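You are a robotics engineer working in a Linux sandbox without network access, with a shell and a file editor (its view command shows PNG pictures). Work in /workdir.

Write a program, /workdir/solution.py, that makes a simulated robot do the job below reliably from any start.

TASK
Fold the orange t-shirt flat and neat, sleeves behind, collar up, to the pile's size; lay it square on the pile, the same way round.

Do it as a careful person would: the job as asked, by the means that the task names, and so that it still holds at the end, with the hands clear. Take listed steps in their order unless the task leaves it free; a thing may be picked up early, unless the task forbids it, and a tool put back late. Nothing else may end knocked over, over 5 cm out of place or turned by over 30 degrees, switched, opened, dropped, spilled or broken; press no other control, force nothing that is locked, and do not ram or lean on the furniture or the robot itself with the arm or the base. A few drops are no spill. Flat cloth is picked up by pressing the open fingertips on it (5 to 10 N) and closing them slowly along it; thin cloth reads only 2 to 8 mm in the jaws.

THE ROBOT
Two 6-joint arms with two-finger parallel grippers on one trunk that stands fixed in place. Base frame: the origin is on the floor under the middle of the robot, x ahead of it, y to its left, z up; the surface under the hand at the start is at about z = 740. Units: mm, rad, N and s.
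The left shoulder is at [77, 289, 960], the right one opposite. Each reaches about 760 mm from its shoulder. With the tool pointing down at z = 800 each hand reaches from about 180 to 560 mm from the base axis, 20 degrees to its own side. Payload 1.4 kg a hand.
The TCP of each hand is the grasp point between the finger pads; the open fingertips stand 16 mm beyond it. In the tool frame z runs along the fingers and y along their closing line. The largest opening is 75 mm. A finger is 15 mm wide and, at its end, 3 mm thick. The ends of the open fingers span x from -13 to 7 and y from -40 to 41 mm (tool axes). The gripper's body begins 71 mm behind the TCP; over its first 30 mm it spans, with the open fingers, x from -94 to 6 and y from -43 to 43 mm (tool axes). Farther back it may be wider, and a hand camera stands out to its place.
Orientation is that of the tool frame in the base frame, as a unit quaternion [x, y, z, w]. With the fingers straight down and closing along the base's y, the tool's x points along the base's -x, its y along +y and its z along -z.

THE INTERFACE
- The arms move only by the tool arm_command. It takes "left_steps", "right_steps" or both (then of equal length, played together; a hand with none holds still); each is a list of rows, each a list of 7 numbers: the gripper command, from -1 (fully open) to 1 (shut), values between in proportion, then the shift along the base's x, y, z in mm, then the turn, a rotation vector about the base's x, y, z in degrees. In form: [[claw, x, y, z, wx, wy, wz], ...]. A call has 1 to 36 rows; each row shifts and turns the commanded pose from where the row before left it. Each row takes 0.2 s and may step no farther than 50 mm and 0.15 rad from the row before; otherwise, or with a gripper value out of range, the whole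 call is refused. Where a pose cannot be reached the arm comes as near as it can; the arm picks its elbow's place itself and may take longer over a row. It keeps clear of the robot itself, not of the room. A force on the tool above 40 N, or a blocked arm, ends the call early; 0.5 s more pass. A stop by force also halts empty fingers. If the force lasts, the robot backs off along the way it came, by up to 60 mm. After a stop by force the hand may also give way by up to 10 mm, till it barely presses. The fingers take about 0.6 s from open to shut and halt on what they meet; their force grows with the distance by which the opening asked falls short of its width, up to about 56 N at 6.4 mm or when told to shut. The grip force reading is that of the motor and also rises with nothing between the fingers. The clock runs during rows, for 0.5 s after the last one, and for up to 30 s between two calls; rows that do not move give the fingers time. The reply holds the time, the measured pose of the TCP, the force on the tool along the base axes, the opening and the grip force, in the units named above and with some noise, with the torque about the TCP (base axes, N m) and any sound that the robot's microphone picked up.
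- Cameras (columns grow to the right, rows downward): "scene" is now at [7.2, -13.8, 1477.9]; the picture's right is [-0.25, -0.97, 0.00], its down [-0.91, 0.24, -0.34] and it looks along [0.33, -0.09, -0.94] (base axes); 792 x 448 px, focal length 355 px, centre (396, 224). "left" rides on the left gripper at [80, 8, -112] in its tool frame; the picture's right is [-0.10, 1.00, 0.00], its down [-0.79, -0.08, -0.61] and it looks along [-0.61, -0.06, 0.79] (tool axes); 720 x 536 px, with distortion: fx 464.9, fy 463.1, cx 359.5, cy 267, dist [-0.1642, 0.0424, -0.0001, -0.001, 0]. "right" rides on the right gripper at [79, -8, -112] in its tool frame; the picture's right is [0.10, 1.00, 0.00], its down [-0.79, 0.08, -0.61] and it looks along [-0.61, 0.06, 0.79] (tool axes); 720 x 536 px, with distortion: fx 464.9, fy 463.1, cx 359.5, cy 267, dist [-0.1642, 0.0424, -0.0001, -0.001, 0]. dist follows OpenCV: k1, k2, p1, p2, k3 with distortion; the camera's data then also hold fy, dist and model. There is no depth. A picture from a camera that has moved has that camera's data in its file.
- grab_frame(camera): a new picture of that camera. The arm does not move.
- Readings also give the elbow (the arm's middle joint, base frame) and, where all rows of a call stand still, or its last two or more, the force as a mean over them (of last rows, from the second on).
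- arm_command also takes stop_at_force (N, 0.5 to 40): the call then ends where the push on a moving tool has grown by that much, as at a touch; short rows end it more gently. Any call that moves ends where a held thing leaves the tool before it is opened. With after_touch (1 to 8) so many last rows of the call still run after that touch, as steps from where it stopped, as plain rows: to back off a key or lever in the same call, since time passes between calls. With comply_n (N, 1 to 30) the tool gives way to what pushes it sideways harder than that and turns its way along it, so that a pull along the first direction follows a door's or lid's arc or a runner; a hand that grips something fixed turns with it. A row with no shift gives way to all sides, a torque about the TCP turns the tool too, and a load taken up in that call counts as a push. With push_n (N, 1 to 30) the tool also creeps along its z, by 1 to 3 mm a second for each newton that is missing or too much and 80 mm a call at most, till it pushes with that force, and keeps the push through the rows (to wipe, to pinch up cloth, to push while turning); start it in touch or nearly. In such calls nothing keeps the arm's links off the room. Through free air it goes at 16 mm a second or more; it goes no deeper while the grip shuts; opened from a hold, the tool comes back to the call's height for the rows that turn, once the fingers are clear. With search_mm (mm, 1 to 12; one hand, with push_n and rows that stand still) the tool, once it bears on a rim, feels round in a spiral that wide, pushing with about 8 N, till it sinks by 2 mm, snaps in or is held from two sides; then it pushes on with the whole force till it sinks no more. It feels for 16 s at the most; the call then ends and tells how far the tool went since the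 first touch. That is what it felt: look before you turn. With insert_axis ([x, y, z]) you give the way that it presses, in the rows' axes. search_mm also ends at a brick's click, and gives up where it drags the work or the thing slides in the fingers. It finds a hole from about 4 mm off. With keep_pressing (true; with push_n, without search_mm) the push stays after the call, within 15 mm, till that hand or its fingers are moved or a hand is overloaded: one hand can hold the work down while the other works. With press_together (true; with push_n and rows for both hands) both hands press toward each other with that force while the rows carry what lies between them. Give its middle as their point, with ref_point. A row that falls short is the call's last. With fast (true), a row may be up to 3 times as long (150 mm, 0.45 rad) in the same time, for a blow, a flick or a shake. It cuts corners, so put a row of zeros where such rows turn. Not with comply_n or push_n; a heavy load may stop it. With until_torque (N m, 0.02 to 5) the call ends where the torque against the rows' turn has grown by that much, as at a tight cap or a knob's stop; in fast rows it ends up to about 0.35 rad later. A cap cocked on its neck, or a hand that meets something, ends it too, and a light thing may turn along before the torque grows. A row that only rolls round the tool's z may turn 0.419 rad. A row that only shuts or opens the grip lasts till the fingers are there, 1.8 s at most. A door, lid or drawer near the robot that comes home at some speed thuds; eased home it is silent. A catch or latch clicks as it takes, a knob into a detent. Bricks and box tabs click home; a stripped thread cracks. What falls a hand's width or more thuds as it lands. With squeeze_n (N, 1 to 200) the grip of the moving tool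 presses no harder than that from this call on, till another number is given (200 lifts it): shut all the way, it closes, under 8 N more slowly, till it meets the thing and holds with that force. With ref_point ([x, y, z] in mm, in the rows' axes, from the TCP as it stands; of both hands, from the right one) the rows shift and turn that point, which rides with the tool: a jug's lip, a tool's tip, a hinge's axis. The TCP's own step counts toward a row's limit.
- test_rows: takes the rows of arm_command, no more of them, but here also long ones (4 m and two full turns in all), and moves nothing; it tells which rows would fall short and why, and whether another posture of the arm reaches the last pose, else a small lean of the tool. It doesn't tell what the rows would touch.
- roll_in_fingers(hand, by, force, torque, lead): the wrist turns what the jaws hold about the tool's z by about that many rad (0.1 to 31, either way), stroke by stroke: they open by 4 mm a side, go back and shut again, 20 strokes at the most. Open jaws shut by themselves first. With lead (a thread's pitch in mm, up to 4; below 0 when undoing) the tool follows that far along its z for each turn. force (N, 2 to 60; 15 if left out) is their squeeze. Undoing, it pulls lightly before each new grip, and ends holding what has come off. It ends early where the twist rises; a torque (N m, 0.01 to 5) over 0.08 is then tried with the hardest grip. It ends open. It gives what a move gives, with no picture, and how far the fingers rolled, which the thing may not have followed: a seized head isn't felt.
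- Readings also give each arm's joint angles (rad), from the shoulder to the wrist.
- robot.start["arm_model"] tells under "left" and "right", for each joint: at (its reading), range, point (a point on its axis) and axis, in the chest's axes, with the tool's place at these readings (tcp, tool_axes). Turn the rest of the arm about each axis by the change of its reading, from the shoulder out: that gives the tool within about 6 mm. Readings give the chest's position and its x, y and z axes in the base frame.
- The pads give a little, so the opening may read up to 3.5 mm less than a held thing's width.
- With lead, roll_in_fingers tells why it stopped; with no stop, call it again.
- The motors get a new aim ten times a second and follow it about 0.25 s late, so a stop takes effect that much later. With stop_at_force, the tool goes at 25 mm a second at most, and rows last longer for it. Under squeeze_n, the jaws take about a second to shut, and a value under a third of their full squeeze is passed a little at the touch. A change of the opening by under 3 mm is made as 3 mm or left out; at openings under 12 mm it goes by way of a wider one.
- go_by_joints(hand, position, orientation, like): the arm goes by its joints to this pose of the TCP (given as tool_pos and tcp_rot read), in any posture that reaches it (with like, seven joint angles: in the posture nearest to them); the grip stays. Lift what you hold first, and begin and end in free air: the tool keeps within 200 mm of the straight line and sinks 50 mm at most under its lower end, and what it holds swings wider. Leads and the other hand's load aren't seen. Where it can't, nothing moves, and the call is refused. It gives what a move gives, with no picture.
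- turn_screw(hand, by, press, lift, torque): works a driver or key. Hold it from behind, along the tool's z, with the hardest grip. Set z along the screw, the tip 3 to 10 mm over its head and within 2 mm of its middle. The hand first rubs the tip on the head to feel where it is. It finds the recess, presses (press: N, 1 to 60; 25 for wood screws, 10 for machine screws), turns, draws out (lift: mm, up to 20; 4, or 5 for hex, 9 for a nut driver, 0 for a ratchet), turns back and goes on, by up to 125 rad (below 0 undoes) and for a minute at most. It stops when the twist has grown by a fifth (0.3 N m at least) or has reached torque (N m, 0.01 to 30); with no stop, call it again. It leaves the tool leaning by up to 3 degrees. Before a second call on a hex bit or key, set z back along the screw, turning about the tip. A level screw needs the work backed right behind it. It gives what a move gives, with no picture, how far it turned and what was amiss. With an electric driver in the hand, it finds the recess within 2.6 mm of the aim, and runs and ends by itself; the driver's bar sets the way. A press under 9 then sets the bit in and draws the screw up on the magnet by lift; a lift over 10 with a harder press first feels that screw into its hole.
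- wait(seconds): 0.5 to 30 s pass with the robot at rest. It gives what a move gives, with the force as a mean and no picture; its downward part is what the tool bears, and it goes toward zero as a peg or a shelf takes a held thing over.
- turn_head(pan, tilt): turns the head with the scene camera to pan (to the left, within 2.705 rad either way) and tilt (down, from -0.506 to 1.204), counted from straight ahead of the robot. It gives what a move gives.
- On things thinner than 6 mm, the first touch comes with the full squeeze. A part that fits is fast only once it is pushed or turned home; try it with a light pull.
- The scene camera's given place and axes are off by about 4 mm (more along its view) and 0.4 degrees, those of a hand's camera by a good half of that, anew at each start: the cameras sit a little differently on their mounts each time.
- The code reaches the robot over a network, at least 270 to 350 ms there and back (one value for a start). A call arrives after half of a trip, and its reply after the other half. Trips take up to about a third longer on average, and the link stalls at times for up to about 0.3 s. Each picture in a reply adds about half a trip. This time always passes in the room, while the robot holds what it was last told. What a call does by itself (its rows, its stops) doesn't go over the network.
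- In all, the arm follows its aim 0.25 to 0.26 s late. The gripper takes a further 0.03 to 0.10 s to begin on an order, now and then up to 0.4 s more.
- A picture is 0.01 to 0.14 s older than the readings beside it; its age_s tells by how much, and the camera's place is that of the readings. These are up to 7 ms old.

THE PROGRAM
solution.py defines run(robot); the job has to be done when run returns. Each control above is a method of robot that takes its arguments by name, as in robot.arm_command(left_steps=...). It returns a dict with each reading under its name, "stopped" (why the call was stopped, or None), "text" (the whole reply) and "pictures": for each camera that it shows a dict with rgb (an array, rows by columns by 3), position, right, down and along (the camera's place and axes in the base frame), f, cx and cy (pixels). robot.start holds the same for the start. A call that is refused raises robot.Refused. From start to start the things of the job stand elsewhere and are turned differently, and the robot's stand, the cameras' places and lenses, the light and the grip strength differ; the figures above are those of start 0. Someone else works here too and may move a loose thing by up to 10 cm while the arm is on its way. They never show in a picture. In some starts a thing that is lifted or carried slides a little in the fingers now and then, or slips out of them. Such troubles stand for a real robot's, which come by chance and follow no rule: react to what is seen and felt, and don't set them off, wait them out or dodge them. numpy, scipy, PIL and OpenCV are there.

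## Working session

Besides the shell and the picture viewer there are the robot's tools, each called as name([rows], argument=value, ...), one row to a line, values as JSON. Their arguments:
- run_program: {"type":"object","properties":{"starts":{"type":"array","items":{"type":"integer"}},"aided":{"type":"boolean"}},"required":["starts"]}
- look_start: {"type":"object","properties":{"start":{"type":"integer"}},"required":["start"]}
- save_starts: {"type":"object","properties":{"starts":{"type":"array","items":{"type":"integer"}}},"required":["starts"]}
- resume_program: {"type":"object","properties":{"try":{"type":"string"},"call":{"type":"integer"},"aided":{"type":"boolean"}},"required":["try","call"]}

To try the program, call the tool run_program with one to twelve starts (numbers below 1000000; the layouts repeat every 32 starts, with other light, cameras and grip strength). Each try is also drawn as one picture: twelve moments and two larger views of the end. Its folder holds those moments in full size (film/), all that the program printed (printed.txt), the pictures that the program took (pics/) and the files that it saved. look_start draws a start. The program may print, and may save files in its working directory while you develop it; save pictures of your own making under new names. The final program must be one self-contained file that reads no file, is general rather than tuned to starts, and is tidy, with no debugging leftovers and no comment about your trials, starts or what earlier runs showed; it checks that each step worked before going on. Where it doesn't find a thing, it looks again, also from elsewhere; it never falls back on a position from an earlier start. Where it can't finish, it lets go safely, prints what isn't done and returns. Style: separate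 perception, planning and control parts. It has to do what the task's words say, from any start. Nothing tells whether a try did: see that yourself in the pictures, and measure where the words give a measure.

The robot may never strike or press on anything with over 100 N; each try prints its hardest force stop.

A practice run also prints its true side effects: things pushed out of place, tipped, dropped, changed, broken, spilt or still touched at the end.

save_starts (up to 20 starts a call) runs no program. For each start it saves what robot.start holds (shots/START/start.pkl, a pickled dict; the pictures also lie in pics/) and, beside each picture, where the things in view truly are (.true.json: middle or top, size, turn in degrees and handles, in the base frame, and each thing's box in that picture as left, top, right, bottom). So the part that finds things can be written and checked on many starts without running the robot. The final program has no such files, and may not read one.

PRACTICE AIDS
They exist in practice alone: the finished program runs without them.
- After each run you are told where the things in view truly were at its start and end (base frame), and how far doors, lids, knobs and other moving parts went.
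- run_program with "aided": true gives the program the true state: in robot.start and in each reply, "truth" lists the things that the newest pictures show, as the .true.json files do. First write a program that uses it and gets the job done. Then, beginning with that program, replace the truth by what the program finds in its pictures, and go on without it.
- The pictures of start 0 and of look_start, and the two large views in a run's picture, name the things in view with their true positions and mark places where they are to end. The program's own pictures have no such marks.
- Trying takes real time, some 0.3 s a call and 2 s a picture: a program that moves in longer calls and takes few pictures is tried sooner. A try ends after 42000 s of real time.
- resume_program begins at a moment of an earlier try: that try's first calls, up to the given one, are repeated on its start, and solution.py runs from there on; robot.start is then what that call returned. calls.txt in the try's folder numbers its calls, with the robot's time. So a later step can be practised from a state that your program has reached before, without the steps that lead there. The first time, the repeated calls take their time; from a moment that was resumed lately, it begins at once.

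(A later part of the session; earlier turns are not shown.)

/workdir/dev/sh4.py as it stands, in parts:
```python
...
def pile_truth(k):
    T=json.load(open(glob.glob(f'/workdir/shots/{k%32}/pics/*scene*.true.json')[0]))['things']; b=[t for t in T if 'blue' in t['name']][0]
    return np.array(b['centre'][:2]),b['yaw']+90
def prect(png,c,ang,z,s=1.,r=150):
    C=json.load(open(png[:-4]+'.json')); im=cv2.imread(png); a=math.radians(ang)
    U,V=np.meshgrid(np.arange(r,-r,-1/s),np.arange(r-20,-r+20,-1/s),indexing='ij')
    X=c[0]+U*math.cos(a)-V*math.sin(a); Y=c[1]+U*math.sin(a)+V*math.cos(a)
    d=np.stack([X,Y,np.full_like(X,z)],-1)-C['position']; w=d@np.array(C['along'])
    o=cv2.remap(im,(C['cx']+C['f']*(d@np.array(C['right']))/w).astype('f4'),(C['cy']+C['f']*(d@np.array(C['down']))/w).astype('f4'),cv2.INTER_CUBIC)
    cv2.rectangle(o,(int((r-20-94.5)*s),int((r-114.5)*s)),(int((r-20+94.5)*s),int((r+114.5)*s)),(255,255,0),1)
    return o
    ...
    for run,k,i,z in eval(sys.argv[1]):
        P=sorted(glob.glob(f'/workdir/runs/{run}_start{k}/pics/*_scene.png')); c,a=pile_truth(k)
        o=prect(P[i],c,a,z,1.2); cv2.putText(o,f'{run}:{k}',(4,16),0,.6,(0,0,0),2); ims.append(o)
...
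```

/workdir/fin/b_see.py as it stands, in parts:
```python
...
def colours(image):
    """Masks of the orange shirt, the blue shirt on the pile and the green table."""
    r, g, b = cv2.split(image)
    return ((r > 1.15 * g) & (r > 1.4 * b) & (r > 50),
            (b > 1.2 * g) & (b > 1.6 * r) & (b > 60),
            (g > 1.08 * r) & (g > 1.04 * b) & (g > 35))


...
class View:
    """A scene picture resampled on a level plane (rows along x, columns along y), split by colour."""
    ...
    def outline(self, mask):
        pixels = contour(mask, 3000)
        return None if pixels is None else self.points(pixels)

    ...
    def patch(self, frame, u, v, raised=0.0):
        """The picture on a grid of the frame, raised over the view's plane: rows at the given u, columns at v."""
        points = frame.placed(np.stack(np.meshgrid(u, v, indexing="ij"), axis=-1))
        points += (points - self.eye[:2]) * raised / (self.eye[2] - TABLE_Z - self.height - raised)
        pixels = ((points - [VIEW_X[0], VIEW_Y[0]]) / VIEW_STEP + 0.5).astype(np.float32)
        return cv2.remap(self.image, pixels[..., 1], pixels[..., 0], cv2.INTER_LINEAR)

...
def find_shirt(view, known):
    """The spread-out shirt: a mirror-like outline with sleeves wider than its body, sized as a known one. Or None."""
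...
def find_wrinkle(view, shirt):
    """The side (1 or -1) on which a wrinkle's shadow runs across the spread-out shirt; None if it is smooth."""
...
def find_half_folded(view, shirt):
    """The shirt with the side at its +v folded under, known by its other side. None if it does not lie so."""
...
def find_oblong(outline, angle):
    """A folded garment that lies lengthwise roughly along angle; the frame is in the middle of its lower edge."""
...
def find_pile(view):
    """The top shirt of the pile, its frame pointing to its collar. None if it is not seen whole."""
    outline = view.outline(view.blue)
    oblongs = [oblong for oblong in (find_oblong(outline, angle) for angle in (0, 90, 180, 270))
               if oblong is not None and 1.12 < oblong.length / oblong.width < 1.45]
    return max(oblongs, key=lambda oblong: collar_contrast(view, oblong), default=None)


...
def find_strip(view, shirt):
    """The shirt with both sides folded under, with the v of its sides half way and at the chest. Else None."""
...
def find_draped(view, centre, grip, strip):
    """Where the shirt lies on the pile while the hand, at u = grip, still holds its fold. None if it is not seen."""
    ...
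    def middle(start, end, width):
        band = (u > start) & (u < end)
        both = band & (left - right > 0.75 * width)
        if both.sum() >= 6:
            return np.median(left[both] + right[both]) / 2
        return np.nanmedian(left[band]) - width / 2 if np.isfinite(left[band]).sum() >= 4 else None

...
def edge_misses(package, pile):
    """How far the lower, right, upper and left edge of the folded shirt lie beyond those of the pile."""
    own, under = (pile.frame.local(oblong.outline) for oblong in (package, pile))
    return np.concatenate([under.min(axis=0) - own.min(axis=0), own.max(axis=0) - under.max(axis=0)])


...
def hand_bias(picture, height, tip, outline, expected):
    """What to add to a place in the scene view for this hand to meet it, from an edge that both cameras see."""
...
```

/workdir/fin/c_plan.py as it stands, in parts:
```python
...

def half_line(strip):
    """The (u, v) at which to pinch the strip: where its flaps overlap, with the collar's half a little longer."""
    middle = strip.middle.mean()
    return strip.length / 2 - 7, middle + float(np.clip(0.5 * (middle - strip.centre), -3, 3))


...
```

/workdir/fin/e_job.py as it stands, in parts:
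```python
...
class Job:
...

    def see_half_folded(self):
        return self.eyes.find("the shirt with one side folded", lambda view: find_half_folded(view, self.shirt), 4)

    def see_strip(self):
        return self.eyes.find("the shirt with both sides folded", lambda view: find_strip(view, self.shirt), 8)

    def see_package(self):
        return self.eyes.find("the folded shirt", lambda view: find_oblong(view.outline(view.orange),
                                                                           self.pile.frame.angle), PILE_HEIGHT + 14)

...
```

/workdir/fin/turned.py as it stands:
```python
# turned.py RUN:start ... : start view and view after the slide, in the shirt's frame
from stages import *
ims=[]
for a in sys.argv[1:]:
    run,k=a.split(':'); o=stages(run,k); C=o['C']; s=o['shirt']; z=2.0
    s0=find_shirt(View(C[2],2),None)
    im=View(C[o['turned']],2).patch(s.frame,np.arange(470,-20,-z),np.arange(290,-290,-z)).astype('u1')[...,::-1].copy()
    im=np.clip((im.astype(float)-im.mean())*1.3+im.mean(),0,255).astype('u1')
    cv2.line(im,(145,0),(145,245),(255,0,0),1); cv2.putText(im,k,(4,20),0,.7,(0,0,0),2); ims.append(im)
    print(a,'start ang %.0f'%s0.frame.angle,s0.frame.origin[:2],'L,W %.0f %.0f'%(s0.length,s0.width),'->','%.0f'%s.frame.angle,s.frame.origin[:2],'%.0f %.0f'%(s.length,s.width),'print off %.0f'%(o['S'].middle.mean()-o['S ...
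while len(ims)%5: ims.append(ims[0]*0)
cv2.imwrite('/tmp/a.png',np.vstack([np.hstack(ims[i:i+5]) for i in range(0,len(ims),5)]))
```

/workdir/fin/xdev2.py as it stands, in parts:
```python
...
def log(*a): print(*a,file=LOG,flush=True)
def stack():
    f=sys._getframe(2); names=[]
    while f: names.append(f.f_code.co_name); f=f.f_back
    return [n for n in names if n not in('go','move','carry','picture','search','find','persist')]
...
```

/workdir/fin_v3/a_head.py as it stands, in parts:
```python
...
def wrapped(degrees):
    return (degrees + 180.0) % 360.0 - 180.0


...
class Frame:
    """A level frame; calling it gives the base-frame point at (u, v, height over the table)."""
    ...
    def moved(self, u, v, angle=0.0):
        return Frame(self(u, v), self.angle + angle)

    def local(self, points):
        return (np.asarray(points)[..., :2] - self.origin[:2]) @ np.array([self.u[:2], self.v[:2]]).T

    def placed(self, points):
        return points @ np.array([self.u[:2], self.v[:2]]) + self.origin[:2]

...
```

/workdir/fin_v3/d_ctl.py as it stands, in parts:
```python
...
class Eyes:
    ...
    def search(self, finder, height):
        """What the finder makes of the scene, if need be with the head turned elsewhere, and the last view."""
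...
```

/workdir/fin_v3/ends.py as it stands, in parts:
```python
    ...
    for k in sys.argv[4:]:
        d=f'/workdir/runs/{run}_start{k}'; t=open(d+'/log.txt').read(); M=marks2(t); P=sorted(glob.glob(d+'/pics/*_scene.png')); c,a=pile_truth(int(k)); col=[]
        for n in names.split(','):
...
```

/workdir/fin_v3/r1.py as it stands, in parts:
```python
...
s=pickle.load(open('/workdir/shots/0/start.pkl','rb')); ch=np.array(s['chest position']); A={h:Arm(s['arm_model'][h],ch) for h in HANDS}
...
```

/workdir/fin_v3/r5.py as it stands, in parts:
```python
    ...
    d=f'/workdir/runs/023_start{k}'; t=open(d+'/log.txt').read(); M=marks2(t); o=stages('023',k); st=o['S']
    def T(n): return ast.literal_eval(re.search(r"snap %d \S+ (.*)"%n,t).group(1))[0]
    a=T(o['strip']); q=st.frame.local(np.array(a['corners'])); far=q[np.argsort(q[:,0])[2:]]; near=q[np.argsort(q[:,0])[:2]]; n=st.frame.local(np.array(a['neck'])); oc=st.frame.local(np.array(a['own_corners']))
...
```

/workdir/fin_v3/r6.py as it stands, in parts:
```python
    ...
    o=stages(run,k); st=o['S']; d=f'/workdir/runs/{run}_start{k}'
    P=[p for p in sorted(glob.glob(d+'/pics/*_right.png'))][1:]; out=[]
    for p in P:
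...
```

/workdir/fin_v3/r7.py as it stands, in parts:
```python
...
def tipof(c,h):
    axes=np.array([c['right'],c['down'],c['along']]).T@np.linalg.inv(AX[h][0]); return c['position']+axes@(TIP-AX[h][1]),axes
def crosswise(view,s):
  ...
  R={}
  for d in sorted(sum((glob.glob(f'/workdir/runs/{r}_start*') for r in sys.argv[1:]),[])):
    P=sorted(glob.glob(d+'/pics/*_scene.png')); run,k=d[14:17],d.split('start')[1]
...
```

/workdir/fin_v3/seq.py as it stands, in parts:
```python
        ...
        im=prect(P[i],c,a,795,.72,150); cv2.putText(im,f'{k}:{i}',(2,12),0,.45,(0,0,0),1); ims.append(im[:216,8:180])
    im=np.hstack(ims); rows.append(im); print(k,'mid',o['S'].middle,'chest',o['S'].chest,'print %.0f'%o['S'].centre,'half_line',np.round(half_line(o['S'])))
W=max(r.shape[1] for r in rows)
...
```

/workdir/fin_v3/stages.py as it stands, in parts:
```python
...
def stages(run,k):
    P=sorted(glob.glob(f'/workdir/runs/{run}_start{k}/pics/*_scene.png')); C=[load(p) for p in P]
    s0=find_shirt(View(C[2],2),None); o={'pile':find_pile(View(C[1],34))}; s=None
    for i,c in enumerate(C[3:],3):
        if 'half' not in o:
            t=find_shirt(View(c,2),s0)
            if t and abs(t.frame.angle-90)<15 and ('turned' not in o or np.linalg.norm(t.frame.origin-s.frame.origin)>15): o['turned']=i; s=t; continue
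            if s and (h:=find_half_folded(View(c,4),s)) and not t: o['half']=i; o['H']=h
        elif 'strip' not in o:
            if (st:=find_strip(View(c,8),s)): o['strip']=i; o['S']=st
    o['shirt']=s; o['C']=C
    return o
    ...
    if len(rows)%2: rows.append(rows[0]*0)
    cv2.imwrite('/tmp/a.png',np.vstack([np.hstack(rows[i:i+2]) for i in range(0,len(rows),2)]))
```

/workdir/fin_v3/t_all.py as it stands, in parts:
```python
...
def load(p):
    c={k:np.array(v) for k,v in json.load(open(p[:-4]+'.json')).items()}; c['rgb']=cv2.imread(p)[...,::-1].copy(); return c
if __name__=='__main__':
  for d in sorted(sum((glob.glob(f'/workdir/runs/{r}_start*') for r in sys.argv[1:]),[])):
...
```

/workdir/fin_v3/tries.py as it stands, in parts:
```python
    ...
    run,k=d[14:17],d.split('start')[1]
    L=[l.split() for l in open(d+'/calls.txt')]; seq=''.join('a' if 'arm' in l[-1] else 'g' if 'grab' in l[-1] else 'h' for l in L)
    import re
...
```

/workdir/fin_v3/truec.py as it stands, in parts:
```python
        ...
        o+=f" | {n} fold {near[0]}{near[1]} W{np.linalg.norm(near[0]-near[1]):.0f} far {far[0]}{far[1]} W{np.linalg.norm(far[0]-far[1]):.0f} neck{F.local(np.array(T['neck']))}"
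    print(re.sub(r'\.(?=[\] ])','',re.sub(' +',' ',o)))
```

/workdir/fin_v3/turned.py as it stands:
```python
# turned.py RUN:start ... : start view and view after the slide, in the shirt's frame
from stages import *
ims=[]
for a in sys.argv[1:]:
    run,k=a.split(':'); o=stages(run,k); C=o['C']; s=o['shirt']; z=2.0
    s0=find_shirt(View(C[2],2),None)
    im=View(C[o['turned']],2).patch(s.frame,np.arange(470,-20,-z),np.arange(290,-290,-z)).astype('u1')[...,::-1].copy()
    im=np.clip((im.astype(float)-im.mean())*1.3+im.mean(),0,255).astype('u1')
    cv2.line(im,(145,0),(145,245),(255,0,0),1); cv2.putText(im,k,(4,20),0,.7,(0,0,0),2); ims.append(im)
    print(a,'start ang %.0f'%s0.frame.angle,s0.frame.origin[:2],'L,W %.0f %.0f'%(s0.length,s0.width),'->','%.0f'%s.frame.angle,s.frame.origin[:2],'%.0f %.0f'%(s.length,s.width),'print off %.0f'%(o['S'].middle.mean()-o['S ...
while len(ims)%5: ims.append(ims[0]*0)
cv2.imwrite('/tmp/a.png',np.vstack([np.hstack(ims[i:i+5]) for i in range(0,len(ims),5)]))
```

View /tmp/s2.png

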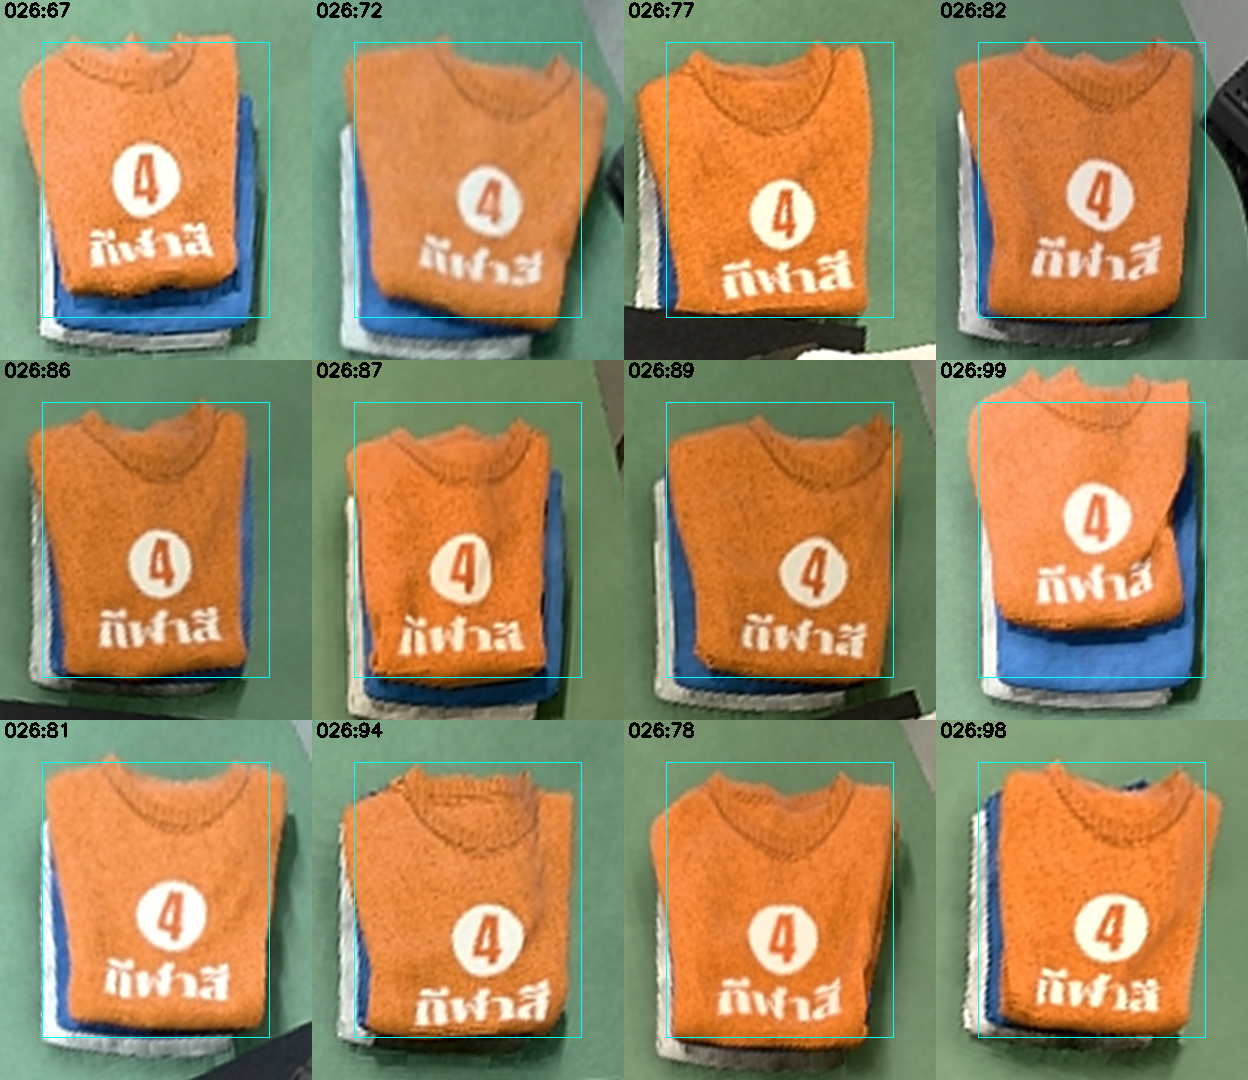

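```bash
cd /workdir/fin; python - <<'EOF'
from r1 import *
m=s['arm_model']['right']; np.set_printoptions(precision=2)
for i in range(7): print(i+1,m['at'][i],m['range'][i],np.array(m['axis'][i]),np.array(m['point'][i]))
print(m['tcp'],m['tool_axes'])
EOF
grep -c "out of reach" ../runs/026_start*/log.txt | tr '\n' ' '; grep "lay_on_pile" ../runs/026_start67/log.txt | grep "^t=" | cut -c1-260; grep "out of reach" ../runs/026_start99/log.txt | head -2 | cut -c90-; grep -h "out of reach" ../runs/02[0-6]_start*/log.txt | grep -o "^t=[0-9.]* [a-z_<]*\|joint [0-9]* at" | grep -v "^t=" | sort | uniq -c
python turned.py 026:{67,72,77,82,86,87,89,99} >/dev/null; cat > wr.py <<'EOF'
from stages import *
import re
rows=[]
for k in sys.argv[2:]:
    d=f'/workdir/runs/{sys.argv[1]}_start{k}'; P=sorted(glob.glob(d+'/pics/*_scene.png')); t=open(d+'/log.txt').read()
    N=[int(n) for n in re.findall(r'snap (\d+) see_shirt',t)]; ims=[]
    for n in N[1:]:
        v=View(load(P[n]),2); s=find_shirt(v,None); im=v.patch(s.frame,np.arange(470,-20,-2.6),np.arange(190,-290,-2.6)).astype('u1')[...,::-1].copy(); cv2.putText(im,k,(4,20),0,.6,(0,0,0),2); ims.append(im); print(k,n,'%.0f %.0f'%(s.frame.angle,s.length),s.frame.origin[:2],find_wrinkle(v,s))
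    rows.append(np.vstack((ims+[ims[0]*0]*2)[:2]))
cv2.imwrite('/tmp/a.png',np.hstack(rows))
EOF
python wr.py 026 67 72 77 82 86 87 89 99
```

```text
1 0.34976 [-2.58309, 3.01942] [0. 0. 1.] [  60.  -300.   -40.9]
2 0.33441 [-1.53589, 2.05949] [-0.34  0.94  0.  ] [  78.8 -293.1    0. ]
3 0.0 [0.0, 0.0] [0. 0. 0.] [  78.8 -293.1    0. ]
4 1.54165 [0.03491, 3.05433] [-0.34  0.94  0.  ] [ 160.2 -263.4  249.4]
5 1.25524 [-1.53589, 1.53589] [-0.34  0.94  0.  ] [ 396.6 -177.2  233. ]
6 1.56242 [0.03491, 3.10669] [-0.94 -0.34 -0.01] [ 434.5 -163.4  159.4]
7 0.34924 [-2.05949, 2.05949] [ 0.01  0.01 -1.  ] [ 397.6 -176.5  123.7]
[354.5, -175.0, -7.6] [[-1.0, -0.0005, -0.0068], [-0.0006, 0.9999, 0.0114], [0.0068, 0.0114, -0.9999]]
../runs/026_start67/log.txt:7 ../runs/026_start72/log.txt:2 ../runs/026_start77/log.txt:8 ../runs/026_start78/log.txt:1 ../runs/026_start81/log.txt:1 ../runs/026_start82/log.txt:2 ../runs/026_start86/log.txt:1 ../runs/026_start87/log.txt:1 ../runs/026_start89/log.txt:2 ../runs/026_start94/log.txt:2 ../runs/026_start98/log.txt:1 ../runs/026_start99/log.txt:7 t=98.9 pick_up<lay_on_pile(11)  | r [ 426.  161. 1008.] F[-2. -4. -5.] w7.1
t=102.5 bring_over_pile<lay_on_pile(14)  | r [ 600. -270. 1028.] F[-3. -0. -2.] w6.8
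t=107.2 lay_on_pile<do(16)  | r [ 357. -240.  825.] F[ 5.  2. -1.] w6.8 right hand out of reach, approached as far as the arm can: row 16 (row 16: joint 6 at its end (1 is at the shoulder); short by 20.0 mm and 0.0 rad)
t=108.8 lay_on_pile<do(4)  | r [ 351. -239.  823.] F[ 4.  1. -0.] w6.8 right hand out of reach, approached as far as the arm can: row 1 (row 1: joint 6 at its end (1 is at the shoulder); short by 7.0 mm and 0.0 rad)
t=110.3 release<lay_on_pile(8)  | r [ 339. -239.  824.] F[ 2. -0. -1.] w36.0 right hand out of reach, approached as far as the arm can: row 3 (row 3: joint 6 at its end (1 is at the shoulder); short by 10.0 mm and 0.017 rad)
t=111.5 release<lay_on_pile(6)  | r [ 331. -238.  829.] F[3. 0. 0.] w36.0 right hand out of reach, approached as far as the arm can: row 2 (row 2: joint 6 at its end (1 is at the shoulder); short by 10.0 mm and 0.017 rad)
t=112.8 release<lay_on_pile(5)  | r [ 323. -237.  841.] F[ 3.  0. -2.] w36.0 right hand out of reach, approached as far as the arm can: row 2 (row 2: joint 6 at its end (1 is at the shoulder); short by 7.0 mm and 0.017 rad)
t=114.4 release<lay_on_pile(4)  | r [ 319. -237.  918.] F[ 0. -1. -3.] w36.0
t=118.8 park<lay_on_pile(17)  | r [ 216. -490.  952.] F[ 3. -3.  3.] w36.0
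36. 744.] F[-10.  -6.   7.] w0.0 left hand out of reach, approached as far as the arm can: row 22 (row 22: the arm would meet the robot's body; short by 17.0 mm and 0.087 rad)
7. 744.] F[-2. -2. 11.] w0.0 left hand out of reach, approached as far as the arm can: row 1 (row 1: the arm would meet the robot's body; short by 16.0 mm and 0.052 rad)
     16 joint 6 at
67 4 88 431 [400. -85.] -1
67 6 87 444 [400. -85.] None
72 4 84 434 [ 388. -191.] -1
72 6 84 445 [ 393. -186.] None
77 4 83 436 [ 386. -186.] -1
77 6 82 446 [ 387. -184.] None
82 4 81 439 [ 389. -204.] -1
82 6 81 453 [ 394. -200.] None
86 4 92 433 [ 413. -164.] -1
86 6 91 446 [ 415. -162.] None
87 4 89 431 [ 398. -173.] -1
87 6 89 447 [ 400. -175.] None
89 4 88 438 [ 389. -185.] -1
89 6 87 446 [ 392. -180.] None
99 4 86 430 [385. -95.] -1
99 6 87 443 [398. -96.] None
```

View /tmp/a.png

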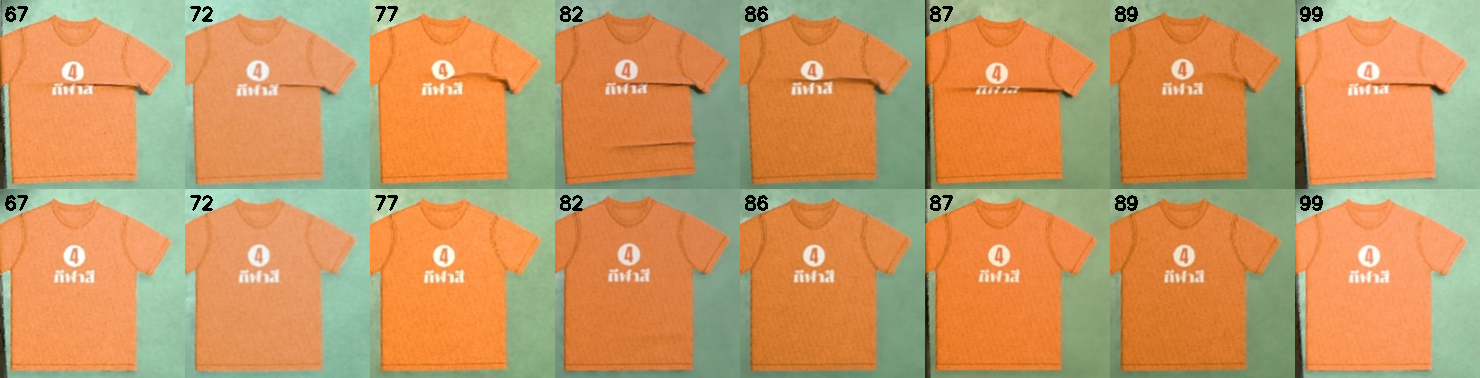

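```bash
cd /workdir/fin; grep "out of reach" ../runs/026_start77/log.txt | sed 's/F\[[^]]*\]//g; s/approached as far as the arm can//' | cut -c1-230; cat > st2.py <<'EOF'
# stage finder from the log
from t_all import *
import re,ast
from sh4 import pile_truth,prect
def stages(run,k):
    d=f'/workdir/runs/{run}_start{k}'; P=sorted(glob.glob(d+'/pics/*_scene.png')); t=open(d+'/log.txt').read()
    N=lambda pat:[int(n) for n in re.findall(r'snap (\d+) '+pat,t)]
    o={'P':P,'t':t,'turned':N('see_shirt')[-1],'half':N('see_half_folded')[-1],'strip':N('see_strip')[-1],'draws':N('lay_on_pile'),'over':N('has_moved<bring'),'pk':N('see_package')}
    L=lambda n:load(P[n]); o['pile']=find_pile(View(L(1),34)); o['shirt']=s=find_shirt(View(L(o['turned']),2),None)
    o['H']=find_half_folded(View(L(o['half']),4),s); o['S']=find_strip(View(L(o['strip']),8),s)
    o['true']=lambda n:ast.literal_eval(re.search(r"snap %d \S+ (.*)"%n,t).group(1))
    o['R']=sorted(glob.glob(d+'/pics/*_right.png')); o['hp']=[int(n) for n in re.findall(r'hand (\d+) arm_command',t)]; o['hs']=[int(n) for n in re.findall(r'hand (\d+) sight<pick',t)][-1]
    return o
if __name__=='__main__':
    run=sys.argv[1]; rows=[]
    for k in sys.argv[2:]:
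        o=stages(run,k); P=o['P']; c,a=pile_truth(int(k)); st=o['S']; H=230
        ims=[View(load(P[o['half']]),4).patch(o['H'].frame,np.linspace(470,-20,H),np.linspace(125,-125,117)).astype('u1')[...,::-1],
             View(load(P[o['strip']]),8).patch(st.frame,np.linspace(470,-20,H),np.linspace(115,-115,108)).astype('u1')[...,::-1]]
        for n in o['hp'][-2:]: ims.append(cv2.resize(cv2.imread(o['R'][n])[:470,110:640],(259,H),interpolation=cv2.INTER_AREA))
        for i in o['draws'][:3]+[o['pk'][0],o['pk'][-1]]:
            im=prect(P[i],c,a,795,.77,150); cv2.putText(im,f'{k}:{i}',(12,12),0,.45,(0,0,0),1); ims.append(im[:H,15:215][:, :190] if im.shape[0]>=H else np.pad(im,((0,H-im.shape[0]),(0,0),(0,0)))[:,15:205])
        rows.append(np.hstack(ims)); print(k,'A',np.polyval(o['H'].fold,[400,26]),'mid',st.middle,'chest',st.chest,'print %.0f'%st.centre,'half_line',np.round(half_line(st)))
    W=max(r.shape[1] for r in rows)
    cv2.imwrite('/tmp/a.png',np.vstack([np.pad(r,((0,0),(0,W-r.shape[1]),(0,0))) for r in rows]))
EOF
python st2.py 026 72 77 89 94 78
```

```text
t=14.6 place_shirt<fold_first_side(22)  | l [275. 135. 741.]  w0.0 | r [ 488. -139.  741.]  w0.0 left hand out of reach, : row 21 (row 21: the arm would meet the robot's body; short by 15.0 mm and 0.087 rad)
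t=15.7 place_shirt<fold_first_side(2)  | l [275. 135. 741.]  w0.0 | r [ 499. -132.  740.]  w0.0 left hand out of reach, : row 1 (row 1: the arm would meet the robot's body; short by 23.0 mm and 0.087 rad)
t=109.3 release<lay_on_pile(7)  | r [ 195. -386.  806.]  w36.0 right hand out of reach, : row 2 (row 2: the arm would meet the robot's body; short by 5.0 mm and 0.0 rad)
t=110.4 release<lay_on_pile(6)  | r [ 195. -386.  806.]  w36.0 right hand out of reach, : row 1 (row 1: the arm would meet the robot's body; short by 10.0 mm and 0.0 rad)
t=111.5 release<lay_on_pile(5)  | r [ 195. -386.  806.]  w36.0 right hand out of reach, : row 1 (row 1: the arm would meet the robot's body; short by 18.0 mm and 0.0 rad)
t=112.5 release<lay_on_pile(4)  | r [ 195. -386.  806.]  w36.0 right hand out of reach, : row 1 (row 1: the arm would meet the robot's body; short by 29.0 mm and 0.0 rad)
t=113.6 release<lay_on_pile(4)  | r [ 194. -385.  807.]  w36.0 right hand out of reach, : row 1 (row 1: the arm would meet the robot's body; short by 23.0 mm and 0.0 rad)
t=114.7 release<lay_on_pile(3)  | r [ 185. -381.  825.]  w36.0 right hand out of reach, : row 1 (row 1: the arm would meet the robot's body; short by 12.0 mm and 0.0 rad)
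72 A [90. 71.] mid [ 80. -81.] chest [ 98. -90.] print -6 half_line [212.   3.]
77 A [96. 63.] mid [ 79. -77.] chest [ 89. -87.] print -9 half_line [212.   4.]
89 A [101.  59.] mid [ 79. -77.] chest [ 91. -90.] print -5 half_line [211.   4.]
94 A [97. 67.] mid [ 81. -80.] chest [ 96. -92.] print -1 half_line [214.   1.]
78 A [92. 60.] mid [ 83. -81.] chest [ 89. -93.] print -4 half_line [214.   3.]
```

View /tmp/a.png

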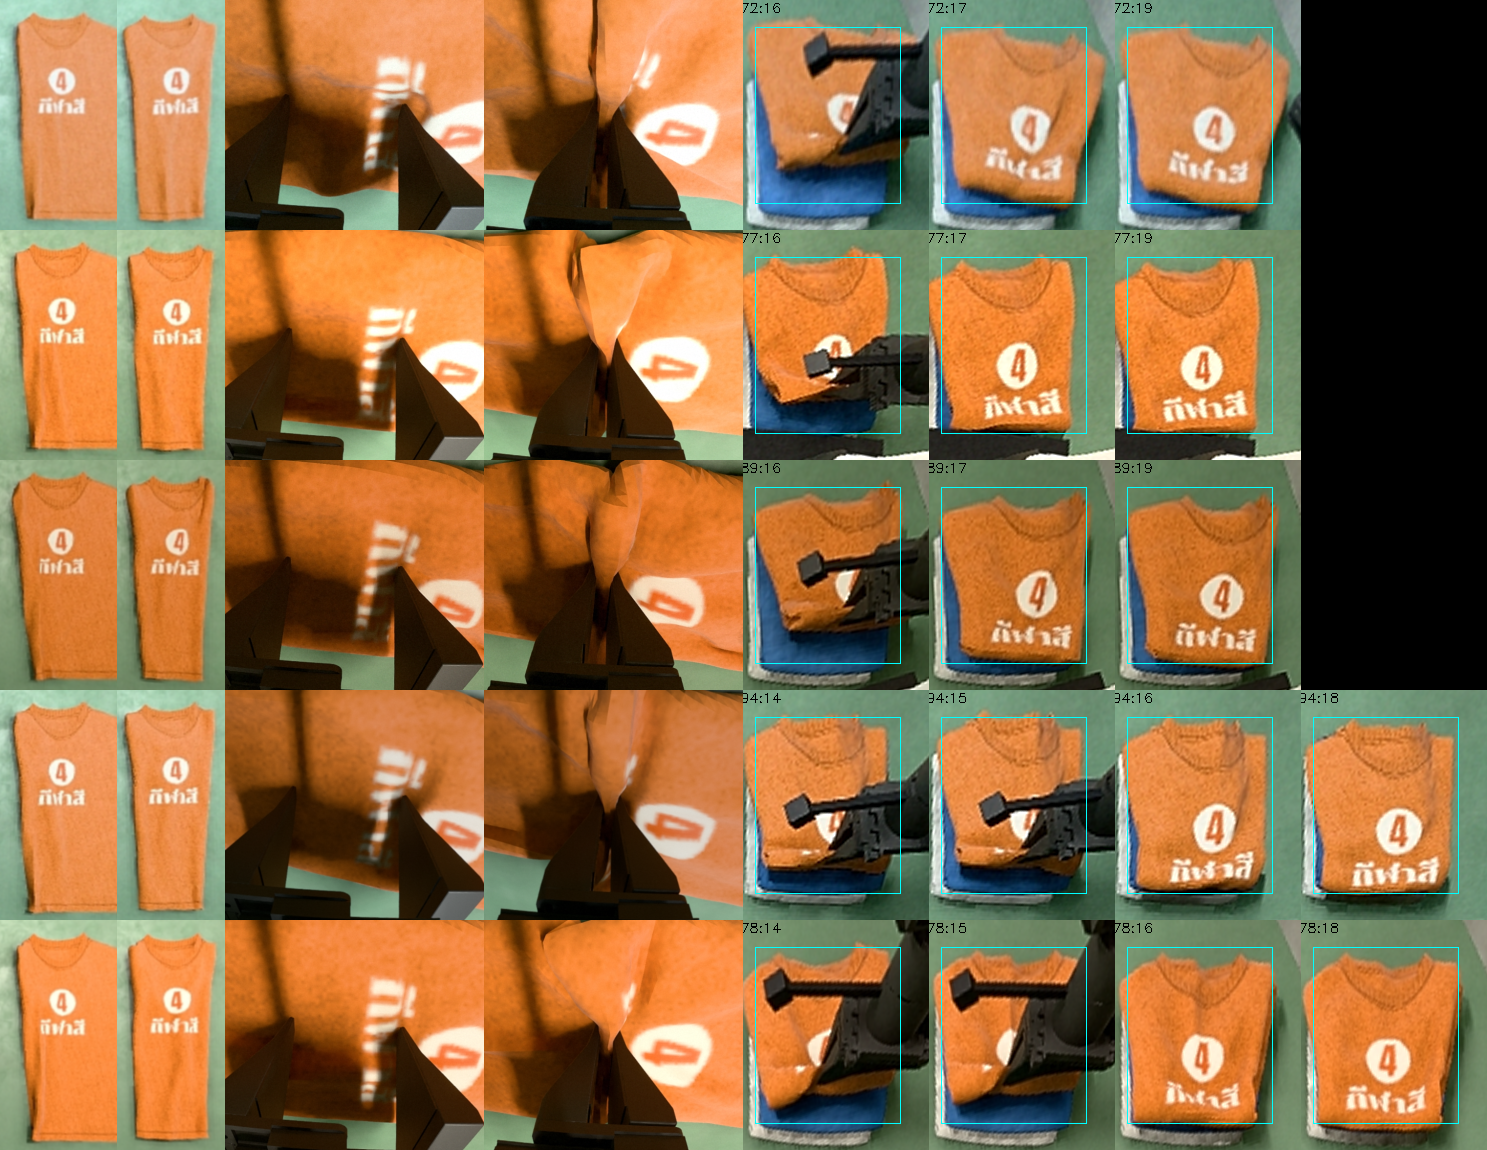

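```bash
cd /workdir/fin; cat > cal.py <<'EOF'
from st2 import *
from r7 import tipof
def corners(T,F):
    q=F.local(np.array(T['corners'])); i=np.argsort(q[:,0]); near,far=q[i[:2]],q[i[2:]]
    return near[np.argsort(-near[:,1])],far[np.argsort(-far[:,1])],F.local(np.array(T['neck']))
rows=[]
for d in sorted(sum((glob.glob(f'/workdir/runs/{r}_start*') for r in sys.argv[1:]),[])):
    run,k=d[14:17],d.split('start')[1]; o=stages(run,k); P=o['P']; st=o['S']; c,a=pile_truth(int(k)); F=Frame(c,a)
    pile=find_pile(View(load(P[o['strip']-1]),34)); cen=pile.frame.moved(pile.length/2,0); grip=27-(st.length-half_line(st)[0]-33)/2
    D=[find_draped(View(load(P[n]),56),cen,grip,st) for n in o['draws']]
    s=f"{k} pile{F.local(cen.origin)}{wrapped(cen.angle-a):.0f} "+''.join(str(np.array(x)) for x in D if x)
    T=o['true'](o['pk'][-1])
    if T:
        near,far,neck=corners(T[0],F); v=View(load(P[-1]),56); pk=find_oblong(v.outline(v.orange),pile.frame.angle); m=edge_misses(pk,pile)
        r=[near[:,0].mean(),near[:,1].mean(),np.ptp(near[:,1]),far[:,0].mean(),far[:,1].mean(),np.ptp(far[:,1]),neck[0],neck[1]-far[:,1].mean(),*m]; rows.append(r)
        s=s.ljust(62)+f" near{np.array(r[:3])} far{np.array(r[3:6])} neck{np.array(r[6:8])} miss{m}"
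    print(re.sub(r'\.(?=[\] ])','',re.sub(' +',' ',s)))
print(np.median(rows,0),np.std(rows,0))
EOF
python cal.py 026; python - <<'EOF'
import json,glob
for f in glob.glob('/workdir/shots/3/**/*scene*.true.json',recursive=True)[:1]:
    for t in json.load(open(f)):
        if 'shirt' in str(t): print(t)
EOF
```

```text
67 pile[-10 -2]1 [130 7 -8] near[-82 6 133] far[112 20 174] neck[125 -0] miss[-22 -20 20 22]
72 pile[-9 -0]1 [130 1 -14] near[-103 1 141] far[ 92 -13 223] neck[109 -18] miss[ 6 26 16 10]
77 pile[-4 8]1 [122 10 -2] near[-110 1 157] far[ 94 19 172] neck[ 98 -12] miss[ 6 -1 11 23]
78 pile[-4 2]0 [116 19 2][108 9 2] near[-117 9 152] far[ 82 6 189] neck[ 94 -10] miss[15 12 1 17]
81 pile[ 6 -5]1 [112 -2 -3] near[-109 -3 156] far[ 92 -3 194] neck[ 96 -10] miss[ 4 13 2 4]
82 pile[4 5]1 [120 34 21][115 10 -9] near[-110 3 153] far[ 91 8 195] neck[ 98 -19] miss[10 1 2 16]
86 pile[-7 -5]1 [122 -5 -17][124 8 0] near[-101 6 147] far[102 14 175] neck[99 -7] miss[ 0 -16 14 22]
87 pile[-17 -2]2 [120 -13 -19][120 -4 -6] near[-103 11 137] far[ 94 16 170] neck[106 -11] miss[ -3 -17 9 15]
89 pile[-11 -1]2 [119 -1 -14] near[-98 -6 152] far[ 95 -5 193] neck[ 97 -33] miss[ 2 15 7 6]
94 pile[ 2 -1]-0 [112 18 8][116 8 -2] near[-111 7 150] far[ 76 6 192] neck[ 88 -12] miss[ 8 -2 -1 17]
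98 pile[ 2 -1]0 [117 7 1] near[-106 0 145] far[ 89 -18 183] neck[91 -6] miss[ 9 19 5 -9]
99 pile[-8 -8]1 near[-58 5 152] far[134 15 179] neck[137 -2] miss[-42 -12 44 19]
[-104.    4.  151.   93.    7.  186.   98.  -10.    5.    0.    8.   17.] [15.  5.  7. 14. 12. 14. 14.  8. 15. 15. 12.  9.]
```

```bash
cd /workdir/fin; cat > cal2.py <<'EOF'
import stages as S1, st2 as S2
from st2 import *
rows=[]
for d in sorted(sum((glob.glob(f'/workdir/runs/{r}_start*') for r in sys.argv[1:]),[])):
    run,k=d[14:17],d.split('start')[1]; P=sorted(glob.glob(d+'/pics/*_scene.png'))
    if run>='026' and glob.glob(d+'/log.txt'): o=S2.stages(run,k); N=o['draws']
    else:
        o=S1.stages(run,k); L=[l.split() for l in open(d+'/calls.txt')]; N=[]
        for n in range(o['strip']+5,len(P)):
            v=View(load(P[n]),56); c=v.patch(o['pile'].frame,np.arange(30,100,4.),np.arange(-80,0,4.))
            if colours(c)[0].mean()<0.8: N.append(n)
    st=o['S']; pile=find_pile(View(load(P[o['strip']]),34)); cen=pile.frame.moved(pile.length/2,0); grip=27-(st.length-half_line(st)[0]-33)/2
    D=[x for n in N if (x:=find_draped(View(load(P[n]),56),cen,grip,st))]
    if not D: continue
    v=View(load(P[-1]),56); pk=find_oblong(v.outline(v.orange),pile.frame.angle); q=cen.local(pk.outline); m=edge_misses(pk,pile)
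    def at(a,b): z=q[(q[:,0]>a)&(q[:,0]<b)]; return np.median(z[z[:,1]>20,1]),np.median(z[z[:,1]<-20,1])
    f,n=at(25,75),at(-85,-40)
    r=[len(D),D[0].collar,D[0].fold,D[-1].collar,D[-1].fold,np.mean(f),np.mean(n),np.ptp(st.chest),np.ptp(f),np.ptp(st.middle),np.ptp(n),*m,pile.frame.angle,*cen.origin[:2]]
    rows.append(r); print(run,k,' '.join('%4.0f'%x for x in r))
X=np.array(rows); print('n c0 f0 c f far near chest farW mid nearW misses ang x y'); print(np.median(X,0),np.std(X,0))
np.set_printoptions(precision=2)
for nm,y in (('far-c',X[:,5]-X[:,3]),('near',X[:,6]),('c0',X[:,1]),('f0',X[:,2]),('farW',X[:,8])):
    print(nm,'mean %.1f sd %.1f'%(y.mean(),y.std()),np.array([np.corrcoef(y,X[:,j])[0,1] for j in (3,4,7,8,9,15,16,17)]))
EOF
python cal2.py 024 025 026
```

```text
024 76    4   -2  -14   -4    4   -4    7  172  184  155  162   13   10    8    1  -11  357 -308
024 77    1    8    0    8    0   11    3  164  191  164  169    8    1   21   23    5  289 -375
024 78    2   11   13   -5   -5  -15   -6  171  175  158  163   21   17    3  -10  -24  387 -397
024 79    6   13   -6   18   15   19   15  172  185  162  164   12  -12    7   25   -5  432 -387
024 80    4    7   -7    3   -3    3   -4  164  171  155  154    2   -3   12    4   13  315 -302
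024 81    5    5  -18   21   21   17   22  169  197  164  176   23   -6   -2   34  -25  335 -359
024 82    2   24   11    2   -4    3    1  169  170  158  166   12   -5    5    0  -22  411 -473
024 83    5   12    8   -2    4   -3   -4  178  196  160  175   16   16   10   10    9  302 -481
024 84    1    1   -5    1   -5    3   -4  175  175  166  174   13    6    6    6   24  410 -365
024 85    5   -7  -19    5    7    5    8  174  194  157  165    2    8   18   16  -13  411 -386
024 86    3  -20  -37    2   -3    3   -1  165  170  161  162    4   -3   11    3    7  315 -329
024 87    3  -10  -24   13    1   15    7  176  196  160  166    5    0   15   30  -12  501 -368
025 88    7   17  -14    7    9    6   12  191  195  161  167    1    4    5   20   -4  403 -347
025 89    3   -6  -19    2    1    5    0  181  188  162  167   10    4   12   12  -15  313 -402
025 90    1    0   -5    0   -5   -9   -4  178  178  167  161    7   17    9   -6   15  377 -314
025 91    2   20    5    7   -5    5   -4  178  187  169  175   10    7   18   18   -3  379 -327
025 92    1    3  -11    3  -11   -1   -9  185  192  158  162   -0   13    2   10   10  442 -330
025 93    1    1   -7    1   -7    1    1  193  196  164  174   -3   12    3   12   -7  372 -354
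025 94    3   -7    5   22  -11   18  -12  186  231  161  139   27   22   10   53   -4  343 -362
025 95    2   18   12    3   -4   -6   -6  197  199  165  167   -3   22    5    6   15  408 -399
025 96    2   35   28    2    0   -0   -1  182  190  159  169    6   14    6   10    0  302 -460
025 97    6   13   -1   10    4   10    5  178  190  149  154   14    2    6   18   -0  366 -375
025 98    3   19   -6   17   -2   19   10  186  187  164  168   11   -4   18   25   16  397 -276
025 99    6   19   -1    8   -5    8   -8  182  192  157  158   12    6   13   17   -8  398 -249
026 67    1    7   -8    7   -8   21   12  180  173  153  133  -22  -20   21   22   -8  397 -243
026 72    1   -0  -14   -0  -14  -10   -0  188  206  161  161    6   27   16   10  -22  435 -497
026 77    1   10   -2   10   -2   13    2  176  193  156  160    6   -1   11   23    6  289 -375
026 78    2   18    2    9    2    3    5  182  203  164  169   15   12    1   17  -25  387 -397
026 81    1   -2   -3   -2   -3   -4   -5  184  193  154  163    4   13    2    4  -25  334 -358
026 82    2   34   21   10   -8    6   -1  177  190  151  159    9    1    2   16  -22  411 -473
026 86    2   -5  -17    8   -2   19   10  173  172  147  147    0  -16   14   22    7  315 -329
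026 87    2  -13  -19   -3   -6   16   13  171  160  146  143   -3  -17    9   14  -12  502 -368
026 89    1    0  -14    0  -14   -3   -6  181  188  156  159    2   15    9    6  -15  312 -402
026 94    2   18    8    8   -2   11    1  188  190  160  163    8   -3   -1   17   -4  343 -362
026 98    1    8    1    8    1  -11   -2  180  180  154  158    9   19    5  -10   15  397 -277
n c0 f0 c f far near chest farW mid nearW misses ang x y
[   2.    7.   -5.    5.   -3.    5.    0.  178.  190.  160.  163.    8.    6.    9.   14.   -4.  379. -365.] [ 2. 12. 13.  7.  7.  9.  8.  8. 13.  5. 10.  9. 11.  6. 12. 14. 54. 61.]
far-c mean -0.7 sd 6.7 [ 0.    0.01 -0.27 -0.4  -0.39 -0.04  0.06  0.17]
near mean 1.6 sd 7.5 [ 0.36  0.67 -0.27 -0.23 -0.15 -0.22  0.19  0.12]
c0 mean 7.1 sd 12.3 [ 0.16  0.08  0.23  0.1   0.12 -0.01 -0.06 -0.24]
f0 mean -4.5 sd 13.0 [-0.01 -0.16  0.24  0.2   0.07  0.01 -0.14 -0.36]
farW mean 187.9 sd 12.8 [ 0.44  0.01  0.56  1.    0.36 -0.19 -0.1  -0.26]
```

```bash
cd /workdir/fin; for r in 014 015 016 017 018 019 020 021 023; do f=$(ls -d ../runs/${r}_start* | head -1); echo "== $r: $(grep -o "wanted=[0-9.]*, least=[0-9.]*\|FLAP_OVERLAP *= *[0-9.]*" $f/solution.py | tr '\n' ' ')"; done; sed -n 1,400p ../runs/021_start18/log.txt | grep -n -i "pinch\|MARK" | cut -c1-170 | tail -22; for d in ../runs/023_start*; do echo ${d##*start} $(grep "pinch<pick_up" $d/log.txt | grep -o "w[0-9]\.[0-9]*$" | tr '\n' ' '); done
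```

```text
== 014: 
== 015: 
== 016: 
== 017: 
== 018: 
== 019: 
== 020: 
== 021: 
== 023: FLAP_OVERLAP = 14.0 wanted=2.45, least=2.45 wanted=7.1, least=5.6 
64:[2389s t=75.3] pinch<fold_side(9)  | l [500. 184. 740.] e[22.  1. 25.] r[-0. -5. -1.] F[ 4. -1.  8.] w3.0 g48.3 | r [ 440. -171.  742.] e[25.  1. 23.] r[-0. -5.  1.] F
66:PINCH 4.0 {'right': 3.0}
71:MARK strip 4
79:[2937s t=92.8] hover<pinch(3)  | l [280. 493. 899.] e[-0.  3. -1.] r[ 0. -0.  0.] F[ 1. -0. -0.] w30.0 g0.0 | r [410.  64. 770.] e[ 3. -1.  8.] r[ 0. -1. -0.] F[-10. -
81:[2975s t=94.9] hover<pinch(3)  | l [280. 493. 899.] e[-0.  3. -1.] r[ 0. -0.  0.] F[ 0.  0. -1.] w30.0 g0.1 | r [401.  13. 768.] e[0. 1. 6.] r[-0. -0.  0.] F[1. 1. 2.]
83:[3071s t=97.3] pinch<pick_up(5)  | l [279. 493. 899.] e[-1.  3. -1.] r[ 0. -0.  0.] F[-0. -0. -1.] w30.0 g0.1 | r [402.  16. 743.] e[ 2.  6. 29.] r[ 1. -1.  0.] F[-9. 
85:[3460s t=101.8] pinch<pick_up(12)  | l [279. 493. 899.] e[-1.  3. -1.] r[ 0. -0.  0.] F[ 1. -1. -1.] w30.0 g0.0 | r [404.  20. 743.] e[ 5.  9. 27.] r[ 2. -1.  0.] F[ 1
87:PINCH 0.0 {'right': 6.9}
88:[3803s t=106.5] pinch<pick_up(16)  | l [279. 493. 899.] e[-1.  3. -1.] r[ 0. -0.  0.] F[ 1. -0. -1.] w30.0 g0.1 | r [397.   9. 758.] e[-3. -2. -4.] r[-1.  1.  0.] F[11
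89:[3838s t=107.7] hover<pinch(2)  | l [280. 493. 899.] e[-0.  3. -1.] r[ 0. -0.  0.] F[-0. -1. -0.] w30.0 g0.1 | r [402.  12. 771.] e[2. 1. 9.] r[ 0. -0.  0.] F[-3. -2. 
91:[3887s t=110.2] pinch<pick_up(5)  | l [280. 493. 899.] e[-0.  3. -1.] r[ 0. -0.  0.] F[ 1. -2. -1.] w30.0 g0.0 | r [405.  12. 745.] e[ 6.  1. 30.] r[ 2. -1.  0.] F[ -9
93:[4038s t=114.0] pinch<pick_up(12)  | l [279. 493. 899.] e[-1.  3. -1.] r[ 0. -0.  0.] F[ 0. -1. -0.] w30.0 g0.1 | r [406.  19. 742.] e[ 7.  8. 27.] r[ 2. -1. -0.] F[-3
95:PINCH 4.0 {'right': 5.9}
96:[4206s t=118.6] pinch<pick_up(16)  | l [279. 493. 899.] e[-1.  3. -1.] r[ 0. -0.  0.] F[ 0. -1. -1.] w30.0 g0.0 | r [397.   9. 758.] e[-3. -3. -4.] r[-1.  1. -0.] F[ 7
97:[4214s t=119.8] hover<pinch(2)  | l [279. 493. 899.] e[-1.  3. -1.] r[ 0. -0.  0.] F[-0. -0. -1.] w30.0 g0.0 | r [402.  12. 770.] e[2. 1. 8.] r[-0. -1. -0.] F[0. 2. 2.
99:[4252s t=122.5] pinch<pick_up(5)  | l [279. 493. 899.] e[-1.  3. -1.] r[ 0. -0.  0.] F[ 0. -1.  0.] w30.0 g0.0 | r [403.  14. 743.] e[ 4.  3. 28.] r[ 0. -1. -0.] F[-4.
101:[4468s t=126.3] pinch<pick_up(12)  | l [279. 493. 899.] e[-1.  3. -1.] r[ 0. -0.  0.] F[ 1. -1.  0.] w30.0 g0.1 | r [402.  14. 743.] e[ 3.  3. 27.] r[ 1. -1.  0.] F[1
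103:PINCH -4.0 {'right': 7.9}
107:MARK over 5
110:MARK lay 6
116:MARK lay 7
123:MARK end 8
28 w8.1
30 w7.0 w7.5
41 w8.4
64 w8.4
65 w7.0 w7.3
66 w7.5
67 w7.5
68 w7.9
70 w8.2
71 w7.5
74 w8.0
75 w7.5
```

```bash
cd /workdir/fin; cat > press.py <<'EOF'
# where the fingers really pressed, from the print in the hand pictures
from st2 import *
from r7 import tipof
def rect(c,z,frame,u,v):
    pts=np.concatenate([frame.placed(np.stack(np.meshgrid(u,v,indexing='ij'),-1)),np.full((len(u),len(v),1),z)],-1).reshape(-1,3)-c['position']
    cam=pts@np.array([c['right'],c['down'],c['along']]).T; K=np.array([[c['f'],0,c['cx']],[0,c['fy'],c['cy']],[0,0,1]],float)
    px=cv2.projectPoints(cam,np.zeros(3),np.zeros(3),K,c['dist'].astype(float))[0].reshape(len(u),len(v),2).astype('f4')
    return cv2.remap(c['rgb'],px[...,0],px[...,1],cv2.INTER_LINEAR)
if __name__=='__main__':
  run=sys.argv[1]; cols=[]
  for k in sys.argv[2:]:
    o=stages(run,k); st=o['S']; u=np.arange(330,150,-1.); v=np.arange(110,-110,-1.)
    c=load(o['R'][o['hs']]); tip,_=tipof(c,'right'); b=hand_bias(c,8,tip,st.outline,np.zeros(2)); bv=b@st.frame.v[:2]; F=st.frame.moved(0,bv)
    ims=[View(load(o['P'][o['strip']]),8).patch(st.frame,u,v).astype('u1'),rect(c,748,F,u,v)]; s=f'{k} bias {bv:.0f} plan {half_line(st)[1]:.0f}'
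    for n in o['hp'][:2]:
        c=load(o['R'][n]); tip,ax=tipof(c,'right'); q=F.local(tip); im=rect(c,tip[2]-1,F,u,v); cv2.circle(im,(int(110-q[1]),int(330-q[0])),3,(0,255,255),-1); ims.append(im); s+=f' tip{q} z{tip[2]:.0f}'
    im=np.vstack(ims)[...,::-1].copy(); 
    for x in (110-int(st.middle[0]),110,110-int(st.middle[1])): im[::3,x]=(255,0,0)
    cv2.putText(im,k,(4,20),0,.6,(0,0,0),2); cols.append(im); print(s)
  cv2.imwrite('/tmp/a.png',np.hstack(cols))
EOF
python press.py 026 67 72 77 86 87 89 94
```

```text
67 bias -4 plan 1 tip[220.  -6.] z752 tip[223. -13.] z752
72 bias -3 plan 3 tip[205.   0.] z746 tip[205.   1.] z745
77 bias -1 plan 4 tip[215.   4.] z745 tip[218.   2.] z746
86 bias -6 plan -0 tip[209.   0.] z747 tip[210.  -2.] z746
87 bias -11 plan 2 tip[209.   4.] z746 tip[213.   2.] z747
89 bias -8 plan 4 tip[207.   6.] z747 tip[210.   5.] z747
94 bias 13 plan 1 tip[222.   3.] z750 tip[228.  -0.] z748
```

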